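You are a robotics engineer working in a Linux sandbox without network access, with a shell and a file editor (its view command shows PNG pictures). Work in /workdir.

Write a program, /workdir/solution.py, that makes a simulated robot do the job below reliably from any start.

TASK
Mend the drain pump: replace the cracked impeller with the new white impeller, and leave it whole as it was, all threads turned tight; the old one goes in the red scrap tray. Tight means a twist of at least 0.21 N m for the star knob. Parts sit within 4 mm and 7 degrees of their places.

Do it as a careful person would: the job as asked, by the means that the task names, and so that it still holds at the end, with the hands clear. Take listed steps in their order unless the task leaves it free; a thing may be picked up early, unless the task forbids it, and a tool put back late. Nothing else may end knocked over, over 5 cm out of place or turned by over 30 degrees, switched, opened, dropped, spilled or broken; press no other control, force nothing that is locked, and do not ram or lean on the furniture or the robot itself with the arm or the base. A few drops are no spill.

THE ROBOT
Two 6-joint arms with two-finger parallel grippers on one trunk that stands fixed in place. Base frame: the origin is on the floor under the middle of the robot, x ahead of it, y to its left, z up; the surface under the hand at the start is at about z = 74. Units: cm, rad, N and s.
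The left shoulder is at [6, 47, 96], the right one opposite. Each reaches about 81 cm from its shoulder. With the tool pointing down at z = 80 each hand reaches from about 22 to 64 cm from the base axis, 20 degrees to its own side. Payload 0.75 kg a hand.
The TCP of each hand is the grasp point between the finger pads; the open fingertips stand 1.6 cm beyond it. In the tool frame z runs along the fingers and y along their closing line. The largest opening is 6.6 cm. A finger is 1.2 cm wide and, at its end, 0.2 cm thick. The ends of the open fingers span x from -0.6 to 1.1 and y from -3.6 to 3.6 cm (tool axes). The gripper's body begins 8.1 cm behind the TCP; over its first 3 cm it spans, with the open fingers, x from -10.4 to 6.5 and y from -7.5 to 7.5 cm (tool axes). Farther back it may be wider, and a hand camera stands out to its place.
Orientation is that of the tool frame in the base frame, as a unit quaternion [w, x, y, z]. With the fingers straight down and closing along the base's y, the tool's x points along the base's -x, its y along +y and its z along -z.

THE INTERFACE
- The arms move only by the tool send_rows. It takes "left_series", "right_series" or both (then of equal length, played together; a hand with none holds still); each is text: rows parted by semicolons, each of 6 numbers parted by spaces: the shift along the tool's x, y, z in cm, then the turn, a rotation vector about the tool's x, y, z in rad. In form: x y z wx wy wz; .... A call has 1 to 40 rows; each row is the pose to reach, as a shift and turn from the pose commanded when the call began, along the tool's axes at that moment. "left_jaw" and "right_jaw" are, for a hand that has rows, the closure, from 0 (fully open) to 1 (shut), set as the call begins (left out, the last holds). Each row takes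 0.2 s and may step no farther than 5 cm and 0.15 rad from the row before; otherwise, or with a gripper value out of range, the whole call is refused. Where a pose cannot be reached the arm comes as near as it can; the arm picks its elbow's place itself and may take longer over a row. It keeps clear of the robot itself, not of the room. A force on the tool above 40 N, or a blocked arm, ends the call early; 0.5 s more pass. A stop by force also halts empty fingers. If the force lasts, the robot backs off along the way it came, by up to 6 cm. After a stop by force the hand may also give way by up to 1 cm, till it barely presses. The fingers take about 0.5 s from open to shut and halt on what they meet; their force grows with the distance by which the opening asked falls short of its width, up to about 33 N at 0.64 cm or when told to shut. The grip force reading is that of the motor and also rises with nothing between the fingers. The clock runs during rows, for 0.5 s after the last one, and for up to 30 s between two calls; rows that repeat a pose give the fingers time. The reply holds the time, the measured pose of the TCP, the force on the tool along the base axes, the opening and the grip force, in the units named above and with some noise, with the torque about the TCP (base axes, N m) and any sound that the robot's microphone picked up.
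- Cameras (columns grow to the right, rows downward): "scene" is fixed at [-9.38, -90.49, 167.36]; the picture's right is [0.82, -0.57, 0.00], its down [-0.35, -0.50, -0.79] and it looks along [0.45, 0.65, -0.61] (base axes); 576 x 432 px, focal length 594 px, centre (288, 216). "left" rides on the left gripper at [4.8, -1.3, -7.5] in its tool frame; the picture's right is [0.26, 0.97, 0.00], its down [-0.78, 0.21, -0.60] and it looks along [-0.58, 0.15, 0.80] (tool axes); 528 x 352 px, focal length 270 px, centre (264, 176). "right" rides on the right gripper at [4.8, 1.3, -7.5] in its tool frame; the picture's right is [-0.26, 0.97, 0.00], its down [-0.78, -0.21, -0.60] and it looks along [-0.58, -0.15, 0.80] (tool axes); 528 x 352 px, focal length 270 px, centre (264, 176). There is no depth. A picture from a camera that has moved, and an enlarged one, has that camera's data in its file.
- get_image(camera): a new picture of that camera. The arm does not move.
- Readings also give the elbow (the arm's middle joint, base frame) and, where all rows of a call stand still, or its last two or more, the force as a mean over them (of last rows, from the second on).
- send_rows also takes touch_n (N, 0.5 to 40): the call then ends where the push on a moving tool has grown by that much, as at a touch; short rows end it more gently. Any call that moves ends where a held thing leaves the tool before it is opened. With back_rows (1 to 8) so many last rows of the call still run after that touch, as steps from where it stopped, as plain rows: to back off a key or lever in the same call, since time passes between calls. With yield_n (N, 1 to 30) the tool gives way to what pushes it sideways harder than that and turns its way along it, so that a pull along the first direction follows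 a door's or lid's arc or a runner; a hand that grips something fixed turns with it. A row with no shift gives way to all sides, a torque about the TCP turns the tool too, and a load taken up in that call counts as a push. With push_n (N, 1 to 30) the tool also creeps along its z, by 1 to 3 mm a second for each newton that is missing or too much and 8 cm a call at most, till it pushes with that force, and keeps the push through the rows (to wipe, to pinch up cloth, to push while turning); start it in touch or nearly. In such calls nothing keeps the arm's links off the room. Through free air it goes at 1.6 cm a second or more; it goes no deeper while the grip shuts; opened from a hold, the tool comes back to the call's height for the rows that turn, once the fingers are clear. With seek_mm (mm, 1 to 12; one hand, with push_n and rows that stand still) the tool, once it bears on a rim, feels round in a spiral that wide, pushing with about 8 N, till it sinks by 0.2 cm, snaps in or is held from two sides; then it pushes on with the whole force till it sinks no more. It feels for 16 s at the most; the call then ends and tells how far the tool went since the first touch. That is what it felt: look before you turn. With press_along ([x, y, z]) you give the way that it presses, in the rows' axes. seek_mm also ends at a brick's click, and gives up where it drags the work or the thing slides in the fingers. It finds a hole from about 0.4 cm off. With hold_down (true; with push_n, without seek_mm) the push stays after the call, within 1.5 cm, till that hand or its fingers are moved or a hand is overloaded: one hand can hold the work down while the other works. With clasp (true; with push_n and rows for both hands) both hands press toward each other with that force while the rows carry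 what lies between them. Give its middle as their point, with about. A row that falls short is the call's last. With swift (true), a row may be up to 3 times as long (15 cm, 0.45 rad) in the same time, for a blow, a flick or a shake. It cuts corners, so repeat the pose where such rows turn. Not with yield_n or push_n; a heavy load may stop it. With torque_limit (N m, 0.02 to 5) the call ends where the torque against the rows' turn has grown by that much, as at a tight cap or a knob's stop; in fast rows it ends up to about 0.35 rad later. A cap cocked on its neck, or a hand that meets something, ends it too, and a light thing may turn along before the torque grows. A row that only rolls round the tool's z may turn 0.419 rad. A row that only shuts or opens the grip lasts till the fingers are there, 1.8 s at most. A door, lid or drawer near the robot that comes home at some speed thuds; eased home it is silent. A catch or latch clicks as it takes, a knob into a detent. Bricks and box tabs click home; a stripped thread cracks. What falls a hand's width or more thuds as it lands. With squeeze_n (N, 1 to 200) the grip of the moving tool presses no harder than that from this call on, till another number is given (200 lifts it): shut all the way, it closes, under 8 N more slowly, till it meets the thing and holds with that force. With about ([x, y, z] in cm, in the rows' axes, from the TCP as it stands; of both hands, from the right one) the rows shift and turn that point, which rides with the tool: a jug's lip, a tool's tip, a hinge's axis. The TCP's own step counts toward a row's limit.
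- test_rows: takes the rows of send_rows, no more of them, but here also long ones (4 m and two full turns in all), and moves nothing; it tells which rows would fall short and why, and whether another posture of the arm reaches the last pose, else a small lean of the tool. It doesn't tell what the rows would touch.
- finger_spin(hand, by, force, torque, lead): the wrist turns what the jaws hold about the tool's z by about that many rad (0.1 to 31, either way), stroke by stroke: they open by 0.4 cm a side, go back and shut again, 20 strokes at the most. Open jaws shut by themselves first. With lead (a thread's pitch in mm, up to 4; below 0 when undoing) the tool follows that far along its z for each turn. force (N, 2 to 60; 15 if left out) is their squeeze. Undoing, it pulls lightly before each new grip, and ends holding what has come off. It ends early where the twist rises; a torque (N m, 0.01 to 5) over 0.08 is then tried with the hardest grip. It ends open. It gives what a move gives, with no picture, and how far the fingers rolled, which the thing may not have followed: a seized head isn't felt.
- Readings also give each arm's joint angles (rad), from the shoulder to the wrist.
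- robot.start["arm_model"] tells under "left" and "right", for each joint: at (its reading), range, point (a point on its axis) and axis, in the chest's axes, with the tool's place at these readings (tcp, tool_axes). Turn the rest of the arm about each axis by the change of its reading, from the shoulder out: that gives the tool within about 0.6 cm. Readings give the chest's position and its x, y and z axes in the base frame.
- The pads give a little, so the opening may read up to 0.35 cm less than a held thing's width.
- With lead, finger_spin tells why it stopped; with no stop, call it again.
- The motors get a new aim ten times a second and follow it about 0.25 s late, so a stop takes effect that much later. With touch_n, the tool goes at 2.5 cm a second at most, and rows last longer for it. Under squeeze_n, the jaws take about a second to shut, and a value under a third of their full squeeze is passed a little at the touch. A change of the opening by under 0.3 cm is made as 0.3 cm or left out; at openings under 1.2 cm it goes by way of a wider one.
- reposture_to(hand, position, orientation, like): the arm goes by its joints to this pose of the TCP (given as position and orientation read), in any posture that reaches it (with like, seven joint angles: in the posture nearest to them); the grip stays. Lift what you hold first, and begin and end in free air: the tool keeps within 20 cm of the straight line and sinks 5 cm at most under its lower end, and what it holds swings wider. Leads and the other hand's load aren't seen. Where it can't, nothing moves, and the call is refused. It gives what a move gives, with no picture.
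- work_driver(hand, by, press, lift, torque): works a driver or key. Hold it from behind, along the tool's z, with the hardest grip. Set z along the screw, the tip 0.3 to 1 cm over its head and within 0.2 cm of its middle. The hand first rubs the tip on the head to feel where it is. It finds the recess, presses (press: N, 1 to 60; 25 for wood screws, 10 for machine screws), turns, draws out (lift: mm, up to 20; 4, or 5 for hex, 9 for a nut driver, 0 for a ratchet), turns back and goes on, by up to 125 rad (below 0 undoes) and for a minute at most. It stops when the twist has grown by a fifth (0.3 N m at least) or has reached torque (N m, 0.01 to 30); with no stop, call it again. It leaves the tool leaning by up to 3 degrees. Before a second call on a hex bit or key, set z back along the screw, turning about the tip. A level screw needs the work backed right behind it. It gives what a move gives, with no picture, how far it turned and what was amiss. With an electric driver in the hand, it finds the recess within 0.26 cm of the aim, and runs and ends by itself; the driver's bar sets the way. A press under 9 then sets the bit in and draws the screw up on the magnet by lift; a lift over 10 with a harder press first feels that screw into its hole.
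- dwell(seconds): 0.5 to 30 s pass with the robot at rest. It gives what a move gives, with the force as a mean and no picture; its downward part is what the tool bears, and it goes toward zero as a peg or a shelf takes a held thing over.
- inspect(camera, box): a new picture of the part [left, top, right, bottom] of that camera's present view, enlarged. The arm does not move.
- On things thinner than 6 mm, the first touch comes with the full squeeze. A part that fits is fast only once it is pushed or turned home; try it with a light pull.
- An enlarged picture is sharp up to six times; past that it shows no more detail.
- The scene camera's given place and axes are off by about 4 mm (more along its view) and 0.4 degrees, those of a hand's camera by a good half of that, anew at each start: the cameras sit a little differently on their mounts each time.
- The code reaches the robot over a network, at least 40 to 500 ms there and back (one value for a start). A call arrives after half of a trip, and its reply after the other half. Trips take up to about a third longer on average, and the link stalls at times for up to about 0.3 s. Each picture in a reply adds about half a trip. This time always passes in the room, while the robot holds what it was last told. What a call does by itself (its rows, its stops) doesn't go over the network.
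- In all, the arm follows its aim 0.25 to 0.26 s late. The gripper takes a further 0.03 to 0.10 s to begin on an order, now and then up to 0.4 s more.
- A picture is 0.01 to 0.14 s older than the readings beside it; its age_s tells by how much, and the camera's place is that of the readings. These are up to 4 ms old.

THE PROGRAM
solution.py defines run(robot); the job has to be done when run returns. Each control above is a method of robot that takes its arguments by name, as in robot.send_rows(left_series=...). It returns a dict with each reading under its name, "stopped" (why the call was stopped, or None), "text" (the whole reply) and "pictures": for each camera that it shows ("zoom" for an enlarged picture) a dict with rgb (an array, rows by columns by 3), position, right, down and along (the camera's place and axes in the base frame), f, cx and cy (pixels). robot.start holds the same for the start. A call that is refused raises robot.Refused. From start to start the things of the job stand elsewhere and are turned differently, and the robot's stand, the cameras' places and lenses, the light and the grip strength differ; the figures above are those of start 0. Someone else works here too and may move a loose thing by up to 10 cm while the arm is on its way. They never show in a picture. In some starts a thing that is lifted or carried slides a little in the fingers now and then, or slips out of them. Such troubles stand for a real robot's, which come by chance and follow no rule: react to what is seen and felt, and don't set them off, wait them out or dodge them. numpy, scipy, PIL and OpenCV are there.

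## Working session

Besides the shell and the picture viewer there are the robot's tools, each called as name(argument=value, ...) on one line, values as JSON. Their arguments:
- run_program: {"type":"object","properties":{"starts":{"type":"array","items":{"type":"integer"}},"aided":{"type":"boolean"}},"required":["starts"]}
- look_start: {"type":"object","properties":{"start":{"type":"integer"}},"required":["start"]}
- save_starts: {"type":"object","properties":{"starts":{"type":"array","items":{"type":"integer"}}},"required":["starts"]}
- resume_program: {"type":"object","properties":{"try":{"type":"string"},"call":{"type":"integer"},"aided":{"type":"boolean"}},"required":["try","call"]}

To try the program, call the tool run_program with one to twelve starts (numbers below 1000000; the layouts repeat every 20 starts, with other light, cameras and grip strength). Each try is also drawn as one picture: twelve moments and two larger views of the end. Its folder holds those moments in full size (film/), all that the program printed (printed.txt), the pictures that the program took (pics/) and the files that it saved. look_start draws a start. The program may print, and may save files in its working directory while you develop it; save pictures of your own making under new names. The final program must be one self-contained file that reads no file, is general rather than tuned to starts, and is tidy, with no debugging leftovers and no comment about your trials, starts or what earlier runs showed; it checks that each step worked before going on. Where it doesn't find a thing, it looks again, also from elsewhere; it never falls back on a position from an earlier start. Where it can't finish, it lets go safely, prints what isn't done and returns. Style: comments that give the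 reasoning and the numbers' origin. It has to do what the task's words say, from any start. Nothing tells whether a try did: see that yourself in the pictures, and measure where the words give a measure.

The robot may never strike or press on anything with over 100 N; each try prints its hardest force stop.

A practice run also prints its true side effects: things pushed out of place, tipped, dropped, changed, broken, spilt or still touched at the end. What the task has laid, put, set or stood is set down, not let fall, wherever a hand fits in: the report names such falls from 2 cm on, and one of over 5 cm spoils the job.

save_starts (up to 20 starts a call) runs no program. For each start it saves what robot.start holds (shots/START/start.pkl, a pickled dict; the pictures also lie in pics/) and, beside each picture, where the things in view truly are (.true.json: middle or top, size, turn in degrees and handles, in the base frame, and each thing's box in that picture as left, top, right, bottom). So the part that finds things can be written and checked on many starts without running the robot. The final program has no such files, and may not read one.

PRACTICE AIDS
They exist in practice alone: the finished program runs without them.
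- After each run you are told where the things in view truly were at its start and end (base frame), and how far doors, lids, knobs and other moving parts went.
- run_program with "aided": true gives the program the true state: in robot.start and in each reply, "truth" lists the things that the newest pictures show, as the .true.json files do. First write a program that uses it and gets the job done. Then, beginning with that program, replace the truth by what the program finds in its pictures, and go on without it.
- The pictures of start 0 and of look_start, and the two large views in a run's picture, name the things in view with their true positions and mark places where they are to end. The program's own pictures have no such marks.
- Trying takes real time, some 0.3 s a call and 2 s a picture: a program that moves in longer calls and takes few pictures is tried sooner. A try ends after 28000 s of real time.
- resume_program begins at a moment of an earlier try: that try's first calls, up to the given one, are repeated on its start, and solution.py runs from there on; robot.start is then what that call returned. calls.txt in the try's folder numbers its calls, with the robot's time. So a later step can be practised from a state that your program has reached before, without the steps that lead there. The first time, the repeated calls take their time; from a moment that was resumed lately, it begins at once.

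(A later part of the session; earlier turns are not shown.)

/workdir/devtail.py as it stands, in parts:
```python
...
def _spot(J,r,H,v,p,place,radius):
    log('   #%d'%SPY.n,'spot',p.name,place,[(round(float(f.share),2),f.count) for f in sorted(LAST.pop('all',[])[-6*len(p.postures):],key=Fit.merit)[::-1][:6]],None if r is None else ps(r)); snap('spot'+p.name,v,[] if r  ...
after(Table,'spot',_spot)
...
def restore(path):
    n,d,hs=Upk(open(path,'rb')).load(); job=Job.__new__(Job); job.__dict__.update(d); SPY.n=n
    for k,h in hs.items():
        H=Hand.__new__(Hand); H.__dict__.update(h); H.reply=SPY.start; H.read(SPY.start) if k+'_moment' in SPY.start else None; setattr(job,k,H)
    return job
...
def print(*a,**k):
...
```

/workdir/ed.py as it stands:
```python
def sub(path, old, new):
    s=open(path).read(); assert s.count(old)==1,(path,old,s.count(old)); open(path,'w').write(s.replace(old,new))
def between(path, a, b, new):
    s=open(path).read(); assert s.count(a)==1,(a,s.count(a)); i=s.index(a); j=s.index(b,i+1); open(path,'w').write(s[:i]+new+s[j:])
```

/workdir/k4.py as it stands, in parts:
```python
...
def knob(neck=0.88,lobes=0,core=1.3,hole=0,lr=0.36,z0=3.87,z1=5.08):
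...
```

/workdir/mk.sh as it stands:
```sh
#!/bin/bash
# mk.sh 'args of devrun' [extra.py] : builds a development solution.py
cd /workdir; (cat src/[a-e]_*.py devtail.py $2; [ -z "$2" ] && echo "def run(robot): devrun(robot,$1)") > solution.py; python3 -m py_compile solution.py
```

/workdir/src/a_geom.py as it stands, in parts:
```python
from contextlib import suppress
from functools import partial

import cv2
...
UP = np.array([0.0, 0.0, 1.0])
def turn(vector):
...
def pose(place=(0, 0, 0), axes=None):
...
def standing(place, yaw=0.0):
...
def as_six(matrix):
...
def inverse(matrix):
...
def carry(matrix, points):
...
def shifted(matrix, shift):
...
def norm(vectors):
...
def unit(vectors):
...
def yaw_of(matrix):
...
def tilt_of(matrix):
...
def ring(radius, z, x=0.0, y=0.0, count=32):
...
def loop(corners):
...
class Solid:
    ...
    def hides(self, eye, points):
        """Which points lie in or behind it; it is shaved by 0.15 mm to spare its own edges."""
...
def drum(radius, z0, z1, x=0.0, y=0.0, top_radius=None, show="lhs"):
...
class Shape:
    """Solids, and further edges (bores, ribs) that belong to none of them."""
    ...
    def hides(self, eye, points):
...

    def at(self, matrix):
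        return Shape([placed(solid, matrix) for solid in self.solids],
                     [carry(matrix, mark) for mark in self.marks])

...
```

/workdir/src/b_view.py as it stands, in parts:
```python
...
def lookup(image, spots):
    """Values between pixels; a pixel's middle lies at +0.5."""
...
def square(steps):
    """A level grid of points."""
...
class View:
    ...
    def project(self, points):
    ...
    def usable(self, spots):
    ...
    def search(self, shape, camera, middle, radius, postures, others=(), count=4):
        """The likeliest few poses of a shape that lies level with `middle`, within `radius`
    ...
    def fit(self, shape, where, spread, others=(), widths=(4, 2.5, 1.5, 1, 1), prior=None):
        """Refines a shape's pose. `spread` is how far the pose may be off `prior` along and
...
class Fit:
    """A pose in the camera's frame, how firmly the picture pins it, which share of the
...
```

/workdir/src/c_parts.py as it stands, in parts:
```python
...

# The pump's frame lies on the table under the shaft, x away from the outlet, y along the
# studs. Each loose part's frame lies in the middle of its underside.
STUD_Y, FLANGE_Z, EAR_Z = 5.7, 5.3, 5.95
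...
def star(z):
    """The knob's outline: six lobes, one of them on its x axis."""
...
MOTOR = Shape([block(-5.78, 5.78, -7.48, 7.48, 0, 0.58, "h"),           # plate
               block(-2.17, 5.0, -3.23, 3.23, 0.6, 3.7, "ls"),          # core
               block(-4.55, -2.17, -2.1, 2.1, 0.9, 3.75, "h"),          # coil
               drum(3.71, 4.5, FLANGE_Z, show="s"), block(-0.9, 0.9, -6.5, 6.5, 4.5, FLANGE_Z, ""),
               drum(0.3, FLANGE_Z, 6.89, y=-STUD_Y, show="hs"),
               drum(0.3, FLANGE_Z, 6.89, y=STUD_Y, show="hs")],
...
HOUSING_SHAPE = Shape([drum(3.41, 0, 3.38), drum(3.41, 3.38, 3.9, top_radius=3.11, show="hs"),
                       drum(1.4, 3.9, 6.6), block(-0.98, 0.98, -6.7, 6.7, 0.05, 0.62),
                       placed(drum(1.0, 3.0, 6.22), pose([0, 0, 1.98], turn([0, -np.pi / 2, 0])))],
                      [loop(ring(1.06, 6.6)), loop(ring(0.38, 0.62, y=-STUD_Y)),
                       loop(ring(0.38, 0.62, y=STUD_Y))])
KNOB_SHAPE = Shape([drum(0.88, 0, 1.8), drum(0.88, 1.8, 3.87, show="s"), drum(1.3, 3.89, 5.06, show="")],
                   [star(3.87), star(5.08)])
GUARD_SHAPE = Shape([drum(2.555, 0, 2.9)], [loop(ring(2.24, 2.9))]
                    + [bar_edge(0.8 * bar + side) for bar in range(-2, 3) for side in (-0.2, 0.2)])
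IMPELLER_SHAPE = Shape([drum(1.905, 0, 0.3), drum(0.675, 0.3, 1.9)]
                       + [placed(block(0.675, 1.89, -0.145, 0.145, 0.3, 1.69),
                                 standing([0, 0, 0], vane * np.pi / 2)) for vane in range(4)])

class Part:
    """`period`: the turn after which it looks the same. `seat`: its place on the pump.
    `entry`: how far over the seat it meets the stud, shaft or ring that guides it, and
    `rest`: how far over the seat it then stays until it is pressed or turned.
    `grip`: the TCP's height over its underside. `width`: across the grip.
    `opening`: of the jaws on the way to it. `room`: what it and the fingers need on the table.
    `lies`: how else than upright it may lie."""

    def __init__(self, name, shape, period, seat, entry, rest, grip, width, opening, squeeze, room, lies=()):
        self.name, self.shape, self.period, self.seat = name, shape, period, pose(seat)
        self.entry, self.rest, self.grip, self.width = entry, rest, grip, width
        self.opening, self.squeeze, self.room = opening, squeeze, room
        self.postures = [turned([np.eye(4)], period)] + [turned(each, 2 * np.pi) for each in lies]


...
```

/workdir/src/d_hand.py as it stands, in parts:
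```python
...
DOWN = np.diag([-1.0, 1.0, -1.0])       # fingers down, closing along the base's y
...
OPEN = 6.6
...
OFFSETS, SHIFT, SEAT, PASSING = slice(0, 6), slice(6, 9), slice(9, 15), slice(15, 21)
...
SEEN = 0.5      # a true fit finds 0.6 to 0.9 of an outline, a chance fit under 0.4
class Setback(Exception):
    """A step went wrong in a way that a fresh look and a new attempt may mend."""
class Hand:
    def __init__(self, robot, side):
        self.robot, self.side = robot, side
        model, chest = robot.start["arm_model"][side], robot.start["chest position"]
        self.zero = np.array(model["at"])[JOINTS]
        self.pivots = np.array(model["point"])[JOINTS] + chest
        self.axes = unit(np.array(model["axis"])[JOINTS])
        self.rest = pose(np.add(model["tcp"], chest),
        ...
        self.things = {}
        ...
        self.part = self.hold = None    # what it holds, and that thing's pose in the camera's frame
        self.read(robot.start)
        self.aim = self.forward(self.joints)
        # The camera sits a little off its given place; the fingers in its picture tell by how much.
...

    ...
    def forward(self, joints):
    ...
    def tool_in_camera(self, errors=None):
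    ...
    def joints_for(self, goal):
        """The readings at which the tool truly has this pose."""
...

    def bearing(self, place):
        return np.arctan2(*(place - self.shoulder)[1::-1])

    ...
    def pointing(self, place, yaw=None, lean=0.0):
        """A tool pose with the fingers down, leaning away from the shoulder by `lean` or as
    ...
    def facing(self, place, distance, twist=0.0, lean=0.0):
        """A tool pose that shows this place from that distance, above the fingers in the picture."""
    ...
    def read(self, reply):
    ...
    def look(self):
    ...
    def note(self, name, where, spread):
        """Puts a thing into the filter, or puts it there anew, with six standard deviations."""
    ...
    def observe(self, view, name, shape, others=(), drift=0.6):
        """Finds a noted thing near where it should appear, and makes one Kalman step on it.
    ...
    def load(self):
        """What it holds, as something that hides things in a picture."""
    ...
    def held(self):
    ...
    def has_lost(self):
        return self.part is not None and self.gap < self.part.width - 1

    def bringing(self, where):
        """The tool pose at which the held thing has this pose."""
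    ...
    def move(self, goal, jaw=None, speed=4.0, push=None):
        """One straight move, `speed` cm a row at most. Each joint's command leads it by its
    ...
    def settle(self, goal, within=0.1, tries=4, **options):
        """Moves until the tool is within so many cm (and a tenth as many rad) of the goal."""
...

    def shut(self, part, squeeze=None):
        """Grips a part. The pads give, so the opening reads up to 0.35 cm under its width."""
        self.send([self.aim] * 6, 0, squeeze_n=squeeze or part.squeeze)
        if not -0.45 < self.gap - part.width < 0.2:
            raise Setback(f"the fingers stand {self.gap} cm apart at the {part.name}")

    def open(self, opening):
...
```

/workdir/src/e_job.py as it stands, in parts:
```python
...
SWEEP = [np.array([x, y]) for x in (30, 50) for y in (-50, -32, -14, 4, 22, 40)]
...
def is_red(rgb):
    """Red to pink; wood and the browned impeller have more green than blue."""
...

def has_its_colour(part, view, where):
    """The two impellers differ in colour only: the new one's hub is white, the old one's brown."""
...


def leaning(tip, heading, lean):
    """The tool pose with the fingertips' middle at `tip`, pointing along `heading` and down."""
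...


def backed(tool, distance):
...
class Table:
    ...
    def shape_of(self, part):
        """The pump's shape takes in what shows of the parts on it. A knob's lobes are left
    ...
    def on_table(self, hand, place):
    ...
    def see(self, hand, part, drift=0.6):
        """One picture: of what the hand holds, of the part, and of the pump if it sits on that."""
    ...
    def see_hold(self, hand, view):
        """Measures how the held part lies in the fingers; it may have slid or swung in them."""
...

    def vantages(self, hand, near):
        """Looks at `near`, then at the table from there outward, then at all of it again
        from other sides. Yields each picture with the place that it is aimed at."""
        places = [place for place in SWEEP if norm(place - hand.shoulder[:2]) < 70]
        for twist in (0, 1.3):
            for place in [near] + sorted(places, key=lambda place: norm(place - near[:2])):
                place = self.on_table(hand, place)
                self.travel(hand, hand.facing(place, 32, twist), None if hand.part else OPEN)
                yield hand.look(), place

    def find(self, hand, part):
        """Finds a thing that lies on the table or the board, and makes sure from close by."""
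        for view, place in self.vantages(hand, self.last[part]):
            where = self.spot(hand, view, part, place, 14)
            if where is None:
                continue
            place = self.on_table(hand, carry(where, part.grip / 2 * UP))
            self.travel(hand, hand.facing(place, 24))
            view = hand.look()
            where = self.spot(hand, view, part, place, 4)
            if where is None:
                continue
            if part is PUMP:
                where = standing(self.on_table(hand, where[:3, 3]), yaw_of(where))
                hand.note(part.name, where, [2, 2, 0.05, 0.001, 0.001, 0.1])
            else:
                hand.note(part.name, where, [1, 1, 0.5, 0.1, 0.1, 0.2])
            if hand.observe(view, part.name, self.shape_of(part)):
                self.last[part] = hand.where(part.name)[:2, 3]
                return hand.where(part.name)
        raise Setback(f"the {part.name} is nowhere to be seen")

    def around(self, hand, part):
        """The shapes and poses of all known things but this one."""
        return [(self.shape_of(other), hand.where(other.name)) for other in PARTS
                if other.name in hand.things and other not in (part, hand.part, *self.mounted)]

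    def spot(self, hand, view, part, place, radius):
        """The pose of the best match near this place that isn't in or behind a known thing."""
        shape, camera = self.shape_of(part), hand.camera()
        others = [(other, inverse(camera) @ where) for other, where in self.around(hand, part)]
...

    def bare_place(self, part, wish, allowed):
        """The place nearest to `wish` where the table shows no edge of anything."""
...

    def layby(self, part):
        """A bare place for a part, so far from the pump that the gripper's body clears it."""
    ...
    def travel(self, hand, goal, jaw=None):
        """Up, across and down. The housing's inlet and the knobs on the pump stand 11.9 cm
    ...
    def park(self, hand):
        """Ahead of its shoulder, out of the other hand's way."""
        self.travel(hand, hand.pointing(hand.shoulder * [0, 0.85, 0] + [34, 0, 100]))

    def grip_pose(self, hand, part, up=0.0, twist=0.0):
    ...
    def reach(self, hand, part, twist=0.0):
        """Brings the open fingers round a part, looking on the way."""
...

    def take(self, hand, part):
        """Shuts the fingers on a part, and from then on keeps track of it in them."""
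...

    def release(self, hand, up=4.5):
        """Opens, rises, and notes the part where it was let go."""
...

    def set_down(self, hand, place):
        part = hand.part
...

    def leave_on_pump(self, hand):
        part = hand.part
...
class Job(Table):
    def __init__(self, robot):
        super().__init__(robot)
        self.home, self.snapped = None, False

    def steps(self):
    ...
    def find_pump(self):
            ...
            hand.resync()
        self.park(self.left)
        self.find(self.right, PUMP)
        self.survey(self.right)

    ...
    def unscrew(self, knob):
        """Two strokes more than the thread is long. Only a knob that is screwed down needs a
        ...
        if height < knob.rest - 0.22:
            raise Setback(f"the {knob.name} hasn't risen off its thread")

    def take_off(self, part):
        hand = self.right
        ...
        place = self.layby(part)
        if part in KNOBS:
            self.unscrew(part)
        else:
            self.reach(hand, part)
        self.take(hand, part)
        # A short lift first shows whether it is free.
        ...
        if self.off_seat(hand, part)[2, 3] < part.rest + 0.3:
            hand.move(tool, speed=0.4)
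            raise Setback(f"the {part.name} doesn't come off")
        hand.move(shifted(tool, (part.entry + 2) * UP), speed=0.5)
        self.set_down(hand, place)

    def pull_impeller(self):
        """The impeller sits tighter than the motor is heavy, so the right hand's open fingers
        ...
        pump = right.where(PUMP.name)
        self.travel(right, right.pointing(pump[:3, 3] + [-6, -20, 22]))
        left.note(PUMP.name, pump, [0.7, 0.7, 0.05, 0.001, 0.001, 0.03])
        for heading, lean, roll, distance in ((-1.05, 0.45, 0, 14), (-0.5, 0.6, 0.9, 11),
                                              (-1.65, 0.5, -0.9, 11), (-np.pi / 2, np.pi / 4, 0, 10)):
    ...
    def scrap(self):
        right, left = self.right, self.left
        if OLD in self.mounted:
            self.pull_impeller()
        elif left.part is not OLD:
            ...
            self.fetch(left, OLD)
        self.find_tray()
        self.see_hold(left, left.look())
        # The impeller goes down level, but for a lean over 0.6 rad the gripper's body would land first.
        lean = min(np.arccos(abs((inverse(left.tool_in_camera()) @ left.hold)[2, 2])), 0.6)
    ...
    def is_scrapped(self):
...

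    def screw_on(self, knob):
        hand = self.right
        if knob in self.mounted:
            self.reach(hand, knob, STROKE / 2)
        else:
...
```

View /workdir/m0.png

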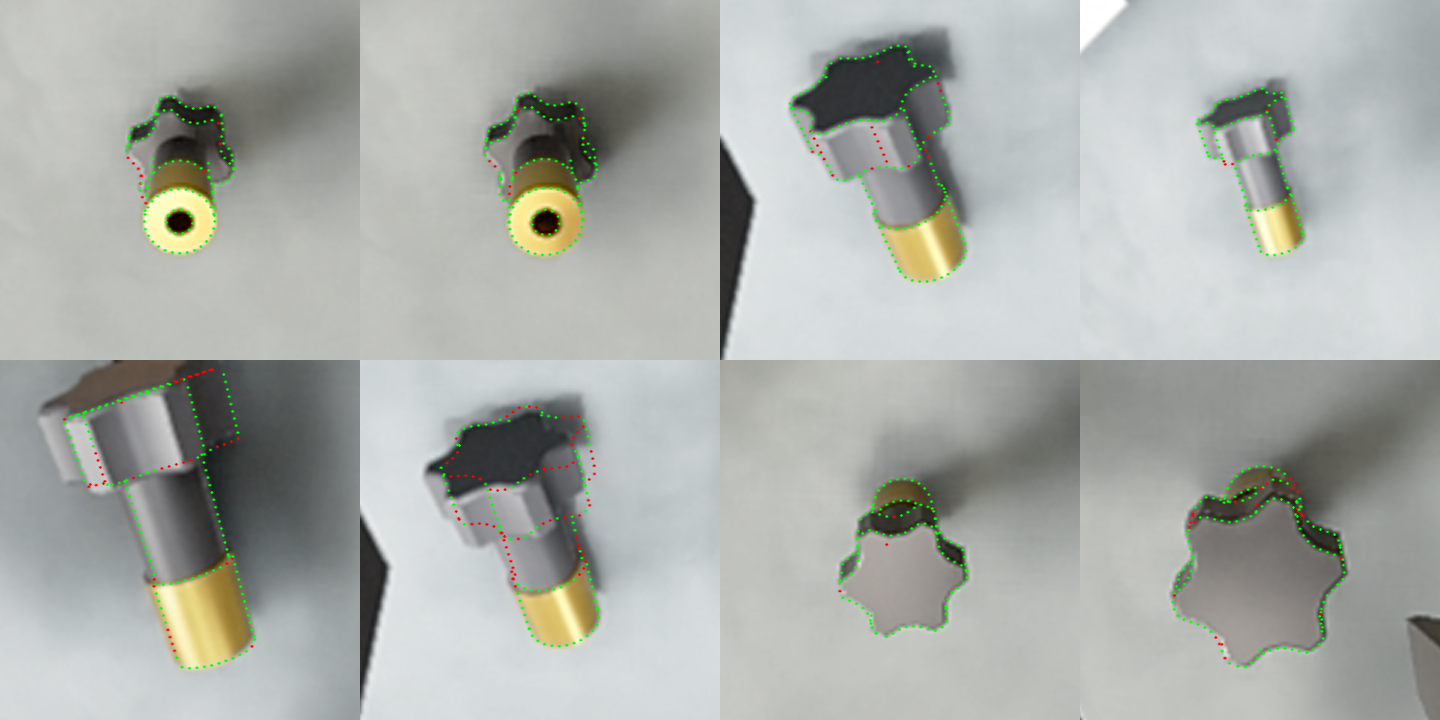

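```bash
cd /workdir && cat > h1.py <<'EOF'
exec(open('dev.py').read())
from scipy.spatial import ConvexHull
def corners(sh): return np.vstack([np.vstack([s.low,s.high]) for s in sh.solids]+[m.reshape(-1,3) for m in sh.marks])
rng=np.random.default_rng(0)
for name,sh,com,per in (('housing',HOUSING_SHAPE,[-0.45,0,2.3],360),('impeller',IMPELLER_SHAPE,[0,0,0.65],90),('knob',KNOB_SHAPE,[0,0,2.6],60),('guard',GUARD_SHAPE,[0,0,1.7],1)):
    P=corners(sh)-com; P=P[ConvexHull(P).vertices]
    res={}
    for u in unit(rng.normal(size=(400,3))):
        h=-(P@u).min()
        for step in (0.04,0.02,0.01,0.004):
            for _ in range(150):
                U=unit(u+step*rng.normal(size=(60,3))); hh=-(U@P.T).min(1)
                if hh.min()>=h-1e-6: break
                u,h=U[hh.argmin()],hh.min()
        tilt=np.degrees(np.arccos(u[2])); spin=np.degrees(np.arctan2(u[1],-u[0]))%per if 12<tilt<168 else 0
        k=(round(tilt/6)*6,round(spin/12)*12); res.setdefault(k,[]).append((tilt,spin,h))
    print(name)
    for k,v in sorted(res.items(),key=lambda e:-len(e[1]))[:12]: print('  ',len(v)/4,'%',np.mean(v,0).round(1),np.radians(np.mean(v,0)[:2]).round(2))
EOF
python3 h1.py
```

```text
housing
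   32.75 % [0.  0.  2.3] [0. 0.]
   17.25 % [127.1 127.5   3.5] [2.22 2.23]
   13.25 % [127.1 232.5   3.5] [2.22 4.06]
   8.25 % [122.3  41.5   3.8] [2.13 0.72]
   6.75 % [122.3 318.6   3.8] [2.13 5.56]
   4.5 % [ 90.  343.1   3.8] [1.57 5.99]
   4.5 % [90.  16.9  3.8] [1.57 0.3 ]
   3.25 % [180.    0.    4.3] [3.14 0.  ]
   2.25 % [ 90.  354.3   3.8] [1.57 6.18]
   1.25 % [ 90.  338.2   3.8] [1.57 5.9 ]
   1.25 % [122.2  16.9   3.8] [2.13 0.3 ]
   1.0 % [90.   5.6  3.8] [1.57 0.1 ]
impeller
   37.25 % [108.5  45.    1.7] [1.89 0.79]
   34.5 % [0.  0.  0.7] [0. 0.]
   21.0 % [180.    0.    1.3] [3.14 0.  ]
   3.75 % [90.  84.4  1.9] [1.57 1.47]
   3.5 % [90.   5.6  1.9] [1.57 0.1 ]
knob
   43.5 % [81.8 30.   1.2] [1.43 0.52]
   41.0 % [81.8 30.1  1.2] [1.43 0.52]
   6.0 % [180.    0.    2.5] [3.14 0.  ]
   3.0 % [0.  0.  2.6] [0. 0.]
   2.5 % [80.1 47.7  1.3] [1.4  0.83]
   2.0 % [80.1 11.3  1.3] [1.4 0.2]
   0.75 % [79.8 57.3  1.3] [1.39 1.  ]
   0.5 % [80.6 19.8  1.3] [1.41 0.34]
   0.5 % [79.8  3.4  1.3] [1.39 0.06]
   0.25 % [80.7 38.8  1.3] [1.41 0.68]
guard
   51.25 % [90.   0.5  2.5] [1.57 0.01]
   26.75 % [180.    0.    1.2] [3.14 0.  ]
   22.0 % [0.  0.  1.7] [0. 0.]
```

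```bash
cd /workdir && cp -r src src_v2 && python3 - <<'EOF'
exec(open('/workdir/ed.py').read())
A,B,C,D,E=['/workdir/src/%s.py'%n for n in('a_geom','b_view','c_parts','d_hand','e_job')]
sub(A,'''    def at(self, matrix):''','''    def corners(self):
        return np.vstack([np.vstack([solid.low, solid.high]) for solid in self.solids]
                         + [mark[:, 0] for mark in self.marks])

    def distance(self, points):
        """How far each point is outside it at least; below 0 inside."""
        return np.min([(points @ solid.normals.T - solid.offsets).max(1) for solid in self.solids], 0)

    def at(self, matrix):''')
sub(C,'''# The pump's frame lies''','''def gripper_points(gap):
    """Points on the gripper's face and along its fingers, and the berth that each one needs."""
    face = square(np.linspace(-1, 1, 11)) * [8.45, 7.5, 0] + [-1.95, 0, -8.1]
    fingers = [[x, side * (gap / 2 + y), 1.6 - up] for up in (0, 1.5, 3, 5) for side in (-1, 1)
               for x in (-0.2 - 0.33 * up, 0.9 + 0.21 * up) for y in (0, 0.25 + 0.42 * up)]
    return np.vstack([face, fingers]), np.r_[np.full(len(face), 1.5), np.zeros(len(fingers))]


# The pump's frame lies''')
sub(C,'''KNOB_SHAPE = Shape([drum(0.88, 0, 1.8), drum(0.88, 1.8, 3.87, show="s"), drum(1.3, 3.89, 5.06, show="")],
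                   [star(3.87), star(5.08)])
GUARD_SHAPE = Shape([drum(2.555, 0, 2.9)], [loop(ring(2.24, 2.9))]
''','''KNOB_SHAPE = Shape([drum(0.88, 0, 1.8), drum(0.8, 1.8, 3.87, show="s"), drum(1.3, 3.89, 5.06, show="")],
                   [star(3.87), star(5.08), loop(ring(0.33, 0))])
GUARD_SHAPE = Shape([drum(2.555, 0, 2.9)], [loop(ring(2.24, 0)), loop(ring(2.24, 2.9))]
''')
s=open(C).read(); i=s.index('class Part:')
open(C,'w').write(s[:i]+'''@dataclass(eq=False)
class Part:
    name: str
    shape: Shape
    period: float       # the turn after which it looks the same
    seat: np.ndarray    # its pose on the pump
    grip: float         # the TCP's height over its underside
    width: float        # across that grip
    opening: float      # of the jaws on the way to it
    squeeze: float
    room: tuple         # half the length and breadth that it and the fingers need on the table
    entry: float = 0    # how far over the seat it meets the stud, shaft or ring that guides it
    rest: float = 0     # how far over the seat it then stays until it is pressed or turned
    hue: tuple = (0, np.inf)    # the range of blue over red
    skin: tuple = ()    # radius and height of circles on it that have this hue
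    lies: tuple = ()    # how it may lie after a fall, by its convex hull: the tilt, the spin about
    #                     its own axis, and the height and width at which it can then be gripped

    def postures(self, tilt, spin):
        """Its poses all round when it lies like that on the origin."""
        axes = turn([0, tilt, 0]) @ turn([0, 0, spin])
        corners = self.shape.corners() @ axes.T
        middle = np.r_[(corners.min(0) + corners.max(0))[:2] / 2 * (tilt > 0), corners[:, 2].min()]
        period = 2 * np.pi if 0 < tilt < np.pi else self.period
        return [standing([0, 0, 0], yaw) @ pose(-middle, axes) for yaw in np.arange(0, period - 0.01, np.pi / 12)]

    def has_its_hue(self, view, where):
        """True also if none of its skin shows."""
        points = np.vstack([np.zeros((0, 3))] + [ring(*circle, count=16) for circle in self.skin])
        colours = view.colours(carry(where, points[~self.shape.hides(inverse(where)[:3, 3], points)]))
        return len(colours) < 3 or self.hue[0] < np.median(colours[:, 2] / (colours[:, 0] + 1)) < self.hue[1]


BROWN, WHITE, BLUE = (0, 0.7), (0.7, 1.3), (1.3, np.inf)
PUMP = Part("pump", MOTOR, 2 * np.pi, pose(), grip=11.2, width=2.8, opening=4.6, squeeze=200, room=(6.3, 8))
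KNOBS = [Part(name, KNOB_SHAPE, np.pi / 3, pose([0, y, EAR_Z]), grip=5.15, width=3.16, opening=4.2,
              squeeze=15, room=(4, 4), entry=1.05, rest=0.6, hue=BROWN, skin=((0.89, 0.6), (0.89, 1.2)),
              lies=((1.43, np.pi / 6, 4.47, 3.16), (np.pi, 0, 1.0, 1.76)))
         for name, y in (("first knob", -STUD_Y), ("second knob", STUD_Y))]
HOUSING = Part("housing", HOUSING_SHAPE, 2 * np.pi, pose([0, 0, FLANGE_Z]), grip=5.9, width=2.8, opening=4.6,
               squeeze=25, room=(7, 7.5), entry=1.7, hue=WHITE, skin=((2.3, 3.91), (3.42, 2.0)),
               lies=((np.pi, 0, 5.7, 2.8), *((tilt, side * spin, 5.7, 2.8) for side in (-1, 1)
                                             for tilt, spin in ((2.22, 2.23), (2.13, 0.72), (1.57, 0.3)))))
GUARD = Part("lint guard", GUARD_SHAPE, np.pi, pose([0, 0, FLANGE_Z]), grip=2.6, width=5.1, opening=6.6,
             squeeze=12, room=(4.5, 5.5), entry=0.5, hue=BLUE, skin=((2.56, 1.5), (2.4, 2.91), (2.4, -0.01)),
             lies=((np.pi, 0, 1.0, 5.1), *((np.pi / 2, spin, 1.6, 5.1) for spin in np.arange(0, 3, np.pi / 6))))
OLD, NEW = (Part(name, IMPELLER_SHAPE, np.pi / 2, pose([0, 0, 5.6]), grip=2.05, width=3.8, opening=5.0,
                 squeeze=200, room=(4, 4), entry=1.4, rest=0.2, hue=hue,
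                 skin=((0.3, 1.91), (0.68, 1.2), (1.3, -0.01)),
                 lies=((1.89, np.pi / 4, 0.4, 3.8), (np.pi, 0, 0.4, 3.8),
                       *((0.45, spin, 1.0, 3.8) for spin in (0, 0.5, 1))))
            for name, hue in (("cracked impeller", BROWN), ("white impeller", WHITE)))
PARTS = (PUMP, *KNOBS, HOUSING, GUARD, OLD, NEW)
''')
sub(A,'from functools import partial\n','from dataclasses import dataclass\nfrom functools import partial\n')

sub(D,'''    def bearing(self, place):''','''    def reaches(self, goal):
        """Whether the arm takes this pose well inside its joints' ranges, its wrist bent."""
        joints = self.joints_for(goal)
        miss = as_six(inverse(self.forward(joints + self.errors[OFFSETS])) @ shifted(goal, -self.errors[SHIFT]))
        return norm(miss) < 0.3 and joints[2] > 0.5 and abs(joints[3]) < 1.6 and 0.35 < joints[4] < 2.05

    def bearing(self, place):''')
sub(D,'''self.gap < self.part.width - 1''','''self.gap < self.gripped - 0.9''')
sub(D,'''        self.read(robot.start)
''','''        self.gripped = OPEN
        self.read(robot.start)
''')
sub(D,'''    def shut(self, part, squeeze=None):''','''    def shut(self, part, squeeze=None, width=None):''')
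sub(D,'''        if not -0.45 < self.gap - part.width < 0.2:''','''        self.gripped = self.gap
        if not -0.45 < self.gap - (width or part.width) < 0.2:''')

between(E,'def has_its_colour','def leaning','')
between(E,'    def vantages(self, hand, near):','    def bare_place','''    def vantages(self, hand, near):
        """Looks at `near`, then at the table from there outward, then at all of it again
        from other sides. Yields each picture with the place that it is aimed at."""
        self.park(self.left if hand is self.right else self.right)
        places = [place for place in SWEEP if norm(place - hand.shoulder[:2]) < 70]
        for twist in (0, 1.3):
            for place in [near] + sorted(places, key=lambda place: norm(place - near[:2])):
                place = self.on_table(hand, place)
                self.travel(hand, hand.facing(place, 32, twist), None if hand.part else OPEN)
                yield hand.look(), place

    def find(self, hand, part):
        """Finds a thing on the table, the board or the pump, and makes sure from close by."""
        for view, place in self.vantages(hand, self.last[part]):
            where = self.spot(hand, view, part, place, 14)
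            if where is None and part is not PUMP and norm(hand.where(PUMP.name)[:3, 3] - place) < 12:
                where = self.spot(hand, view, part, carry(hand.where(PUMP.name), (FLANGE_Z + 0.6) * UP), 5)
            if where is None:
                continue
            corners = carry(where, part.shape.corners())
            place = np.r_[corners.mean(0)[:2], corners[:, 2].min() - 0.4]
            self.travel(hand, hand.facing(place, 24))
            view = hand.look()
            where = self.spot(hand, view, part, place, 4)
            if where is None:
                continue
            if part is PUMP:
                where = standing(self.on_table(hand, where[:3, 3]), yaw_of(where))
                hand.note(part.name, where, [2, 2, 0.05, 0.001, 0.001, 0.1])
            else:
                hand.note(part.name, where, [0.7, 0.7, 0.7, 0.1, 0.1, 0.2])
            if hand.observe(view, part.name, self.shape_of(part)):
                self.last[part] = hand.where(part.name)[:2, 3]
                return hand.where(part.name)
        raise Setback(f"the {part.name} is nowhere to be seen")

    def around(self, hand, part):
        """The shapes and poses of all known things but this one."""
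        return [(self.shape_of(other), hand.where(other.name)) for other in PARTS
                if other.name in hand.things and other not in (part, hand.part, *self.mounted)]

    def distance(self, hand, part, points):
        """How far each point is from all known things but this one."""
        return np.min([np.full(len(points), np.inf)] + [shape.distance(carry(inverse(where), points))
                                                        for shape, where in self.around(hand, part)], 0)

    def spot(self, hand, view, part, place, radius):
        """The pose of the best match near this place that has the part's hue and isn't in or
        behind a known thing. Unless it plainly stands upright, all ways to lie are tried."""
        shape, camera = self.shape_of(part), hand.camera()
        others = [(other, inverse(camera) @ where) for other, where in self.around(hand, part)]

        def is_likely(fit):
            where = camera @ fit.where
            if part is PUMP and HOUSING not in self.mounted and where[:3, 0] @ hand.where(PUMP.name)[:3, 0] < 0:
                return False    # without the outlet, its two ends look much alike
            return (fit.share > SEEN + 0.08 and fit.count > 40 and part.has_its_hue(view, fit.where)
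                    and np.mean(self.distance(hand, part, carry(where, part.shape.corners())) < -0.4) < 0.1)

        found = []
        for tilt, spin, *_ in ((0, 0), *part.lies):
            starts = view.search(shape, camera, place + 0.4 * UP, radius, part.postures(tilt, spin), others, 6)
            fits = [view.fit(shape, start, [0.7, 0.7, 0.7, 0.1, 0.1, 0.2], others, (5, 4, 2.5, 1.5, 1, 1))
                    for start in starts]
            found += sorted(filter(is_likely, fits), key=Fit.merit)[-1:]
            if tilt == 0 and found and found[0].share > 0.77:
                break
        return camera @ max(found, key=lambda fit: fit.share).where if found else None

    def find_tray(self):
        """The tray is a red patch of 13 by 11 cm; the fingers or the impeller may hide half of it."""
        hand, steps, near = self.left, np.arange(-22, 22, 0.25), np.arange(-9, 9.1, 0.25)
        patches = [(np.abs(square(near) @ turn([0, 0, yaw])) < [6.5, 5.5, 1]).all(1).reshape(len(near), -1)
                   for yaw in np.arange(0, np.pi, 0.13)]
        for view, place in self.vantages(hand, self.tray):
            points = carry(inverse(hand.camera()), square(steps) + place + 1.3 * UP)
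            spots = view.project(points)
            votes = np.where(is_red(lookup(view.rgb, spots)), 1.0, -1.0) * view.usable(spots)
            for shape, where in hand.load():
                votes[shape.at(where).hides(np.zeros(3), points)] = 0
            scores = np.max([cv2.filter2D(votes.reshape(len(steps), -1), -1, patch / patch.sum(),
                                          borderType=cv2.BORDER_CONSTANT) for patch in patches], 0).ravel()
            if scores.max() > 0.5:
                self.tray = place + square(steps)[scores > scores.max() - 0.01].mean(0)
                return
        raise Setback("the red tray is nowhere to be seen")

''')
sub(E,'''        self.travel(hand, hand.pointing(hand.shoulder * [0, 0.85, 0] + [34, 0, 100]))
''','''        goal = hand.pointing(hand.shoulder * [0, 0.85, 0] + [34, 0, 100])
        if norm(goal[:3, 3] - hand.tool()[:3, 3]) > 3:
            self.travel(hand, goal)
''')
between(E,'    def take(self, hand, part):','    def release(self','''    def take(self, hand, part, width=None):
        """Shuts the fingers on a part, and from then on keeps track of it in them."""
        hand.shut(part, width=width)
        hand.part, hand.hold = part, inverse(hand.camera()) @ self.where(hand, part)
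        self.mounted.pop(part, None)
        self.see_hold(hand, hand.look())

    def is_free(self, hand, part, tool):
        """Whether the open hand can come to this pose and touch nothing but the part."""
        points, berth = gripper_points(part.opening)
        points = np.stack([carry(backed(tool, back), points) for back in (0, 3, 7)])
        room = np.minimum(points[..., 2] - self.on_table(hand, tool[:3, 3])[2] + 0.2,
                          self.distance(hand, part, points.reshape(-1, 3)).reshape(3, -1))
        return (room > berth).all() and hand.reaches(tool) and hand.reaches(backed(tool, 7))

    def take_fallen(self, hand, part):
        """Grips a fallen part across its axis. The tool leans toward the part's top, so that
        by leaning the other way it can turn the part up by about a quarter turn."""
        where = hand.where(part.name)
        tilt, _, height, width = min(part.lies, key=lambda lie: abs(lie[0] - tilt_of(where)))
        if tilt == np.pi:
            headings = np.arctan2(*where[1::-1, 0]) + np.arange(0, 6.2, np.pi / 2 if part in (OLD, NEW) else 0.4)
        else:
            headings = [np.arctan2(*-where[1::-1, 2])]
        # The camera's side of the gripper is the shorter, so it can lean farther down than the other.
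        ways = [(abs(lean - wish), backed(leaning(carry(where, height * UP), heading + flip, sign * lean), -0.7))
                for heading in headings for flip, sign, wish in ((np.pi, -1, 0.6), (0, 1, 0.8))
                for lean in np.arange(-0.7, 0.81, 0.1)]
        tool = next((tool for _, tool in sorted(ways, key=lambda way: way[0]) if self.is_free(hand, part, tool)), None)
        if tool is None:
            raise Setback(f"the fingers can't get at the fallen {part.name}")
        grip = inverse(where) @ tool
        self.travel(hand, backed(tool, 7), part.opening)
        for back in (3, 0):
            self.see(hand, part)
            hand.settle(backed(hand.where(part.name) @ grip, back), speed=1.0, tries=3)
        self.take(hand, part, width)

    def fetch(self, hand, part):
        """Picks a part up from wherever it is. One that has fallen over is first stood up, in
        two goes if it lies upside down; for scrap that doesn't matter. A peg of the board may be
        in a finger's way, so each attempt comes a quarter turn round from the one before."""
        for _ in range(5):
            if tilt_of(self.find(hand, part)) < 0.7:
                self.reach(hand, part, self.attempt % 2 * np.pi / 2)
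                return self.take(hand, part)
            if part is OLD:
                return self.take_fallen(hand, part)
            place = self.layby(part)
            self.take_fallen(hand, part)
            self.set_down(hand, place)
        raise Setback(f"the {part.name} doesn't stay upright")

''')
between(E,'    def set_down(self, hand, place):','    def leave_on_pump','''    def laying(self, hand, place):
        """The held part's pose on this place, as nearly upright as the tool can lean for."""
        part, hold = hand.part, inverse(hand.tool_in_camera()) @ hand.hold
        if tilt_of(DOWN @ hold[:3, :3]) < 0.45:
            return standing(place, yaw_of(hand.held()))
        tools = [leaning(place, hand.bearing(place) + twist, lean)
                 for twist in (0.9, -0.9, 1.4, -1.4, 0.5, -0.5, 2.2, -2.2) for lean in np.arange(-0.95, 0.96, 0.05)]
        for tool in sorted(tools, key=lambda tool: round(tilt_of(tool @ hold), 3)):
            where = tool @ hold
            if tilt_of(where) < 0.1:
                where = standing(where[:3, 3], yaw_of(where))
            corners = carry(where, part.shape.corners())
            where = shifted(where, place - [*corners.mean(0)[:2], corners[:, 2].min()])
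            if self.is_free(hand, part, shifted(hand.bringing(where), 0.4 * UP)):
                return where
        raise Setback(f"the {part.name} can't be laid down the way it is held")

    def set_down(self, hand, place):
        part, goal = hand.part, self.laying(hand, place)
        self.travel(hand, hand.bringing(shifted(goal, 1.5 * UP)))
        self.see_hold(hand, hand.look())
        hand.move(hand.bringing(shifted(goal, -0.1 * UP)), speed=0.3, push=-2 * UP)
        if hand.held()[2, 3] > goal[2, 3] + 0.7:
            del self.laybys[part]
            raise Setback(f"something is under the {part.name}")
        self.release(hand)

''')
sub(E,'''        hand.move(shifted(tool, (part.entry + 2) * UP), speed=0.5)
        self.set_down(hand, place)
''','''        hand.move(shifted(tool, (part.entry + 2) * UP), speed=0.5)
        self.set_down(hand, place)
        self.see(hand, part)
''')
sub(E,'''        if part in KNOBS:
            self.unscrew(part)
        else:
            self.reach(hand, part)
''','''        if part in KNOBS and part not in self.unscrewed:
            self.unscrew(part)
        else:
            self.reach(hand, part)
''')
sub(E,'''            hand.move(tool, speed=0.4)
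            raise Setback(f"the {part.name} doesn't come off")''','''            hand.move(tool, speed=0.4)
            self.unscrewed.discard(part)
            raise Setback(f"the {part.name} doesn't come off")''')
sub(E,'''            raise Setback(f"the {knob.name} hasn't risen off its thread")
''','''            raise Setback(f"the {knob.name} hasn't risen off its thread")
        self.unscrewed.add(knob)
''')
sub(E,'''        self.home, self.snapped = None, False
''','''        self.home, self.unscrewed, self.snapped = None, set(), False
''')
sub(E,'''    def screw_on(self, knob):
        hand = self.right
''','''    def screw_on(self, knob):
        hand = self.right
        self.unscrewed.discard(knob)
''')
sub(E,'''        self.travel(right, right.pointing(pump[:3, 3] + [-6, -20, 22]))
        left.note(PUMP.name, pump, [0.7, 0.7, 0.05, 0.001, 0.001, 0.03])
''','''        left.note(PUMP.name, pump, [0.7, 0.7, 0.05, 0.001, 0.001, 0.03])
''')
between(E,'''        if OLD in self.mounted:
            self.pull_impeller()''','''        self.see_hold(left, left.look())
''','''        if OLD in self.mounted or left.part is OLD:
            self.find_tray()
        else:
            if norm(self.last[OLD] - left.shoulder[:2]) > 60:   # the right hand passes it on
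                place = self.layby(OLD)
                self.fetch(right, OLD)
                self.set_down(right, place)
            if self.is_scrapped():
                return
            self.fetch(left, OLD)
        if OLD in self.mounted:
            self.pull_impeller()
''')
sub(E,'''        self.find_tray()
        self.park(self.left)
        return''','''        self.find_tray()
        return''')
sub(E,'''        self.park(self.left)
        self.find(self.right, PUMP)
        self.survey''','''        self.find(self.right, PUMP)
        self.survey''')
EOF
grep -n "park(" src/e_job.py; sed -i 's/\[-6\*len(p.postures):\]//' devtail.py; sed -i 's/for k,h in hs.items():/job.__dict__.setdefault("unscrewed",set())\n    for k,h in hs.items():\n        h.setdefault("gripped",h["gap"])/' devtail.py; sed -n '/^def restore/,/return job/p' devtail.py; ./mk.sh "'036_start17','11_1',11"
```

```text
120:        self.park(self.left if hand is self.right else self.right)
246:    def park(self, hand):
462:        self.park(self.right)
763:        self.park(self.left)
790:            self.park(hand)
def restore(path):
    n,d,hs=Upk(open(path,'rb')).load(); job=Job.__new__(Job); job.__dict__.update(d); SPY.n=n
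    job.__dict__.setdefault("unscrewed",set())
    for k,h in hs.items():
        h.setdefault("gripped",h["gap"])
        H=Hand.__new__(Hand); H.__dict__.update(h); H.reply=SPY.start; H.read(SPY.start) if k+'_moment' in SPY.start else None; setattr(job,k,H)
    return job
```

resume_program(try="036_start17", call=576, aided=true)

```text
start 17: the program ran to its end; ended at 1448 s after 94 calls; force stops 0; side effects: none; picture: runs/039_start17/film.png
truly, at the start (base frame, cm): pump motor middle [49.0, -9.0, 77.5], turned -90.0 degrees; pump housing middle [47.6, -9.0, 82.6], turned -90.0 degrees; white impeller middle [50.7, -41.6, 75.8], turned 116.0 degrees; star knob middle [49.0, -3.3, 82.5], turned -90.0 degrees; star knob middle [49.0, -14.7, 82.5], turned -90.0 degrees; scrap top [53.0, 16.0, 74.4], turned -90.0 degrees; red scrap tray middle [53.0, 16.0, 75.2], turned -90.0 degrees
truly, at the end (base frame, cm): pump motor middle [34.6, -15.5, 77.5], turned -91.0 degrees; pump housing middle [33.2, -15.6, 82.6], turned -91.0 degrees; star knob middle [32.6, 4.0, 76.5], turned -108.0 degrees; star knob middle [34.4, -21.2, 82.5], turned 39.0 degrees; cracked impeller middle [53.6, 15.9, 75.4], turned -33.0 degrees; scrap top [53.0, 16.0, 74.4], turned -90.0 degrees; spares board middle [51.0, -39.1, 75.1], turned -85.0 degrees; red scrap tray middle [53.0, 16.0, 75.2], turned -90.0 degrees
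#598 Setback in screwing on the second knob : the fingers stand 0.0 cm apart at the second knob
#620 Setback in screwing on the second knob : the fingers stand 0.0 cm apart at the second knob
#642 Setback in screwing on the second knob : the fingers stand 0.0 cm apart at the second knob
#664 Setback in screwing on the second knob : the fingers stand 0.0 cm apart at the second knob
#664 GIVING UP
```

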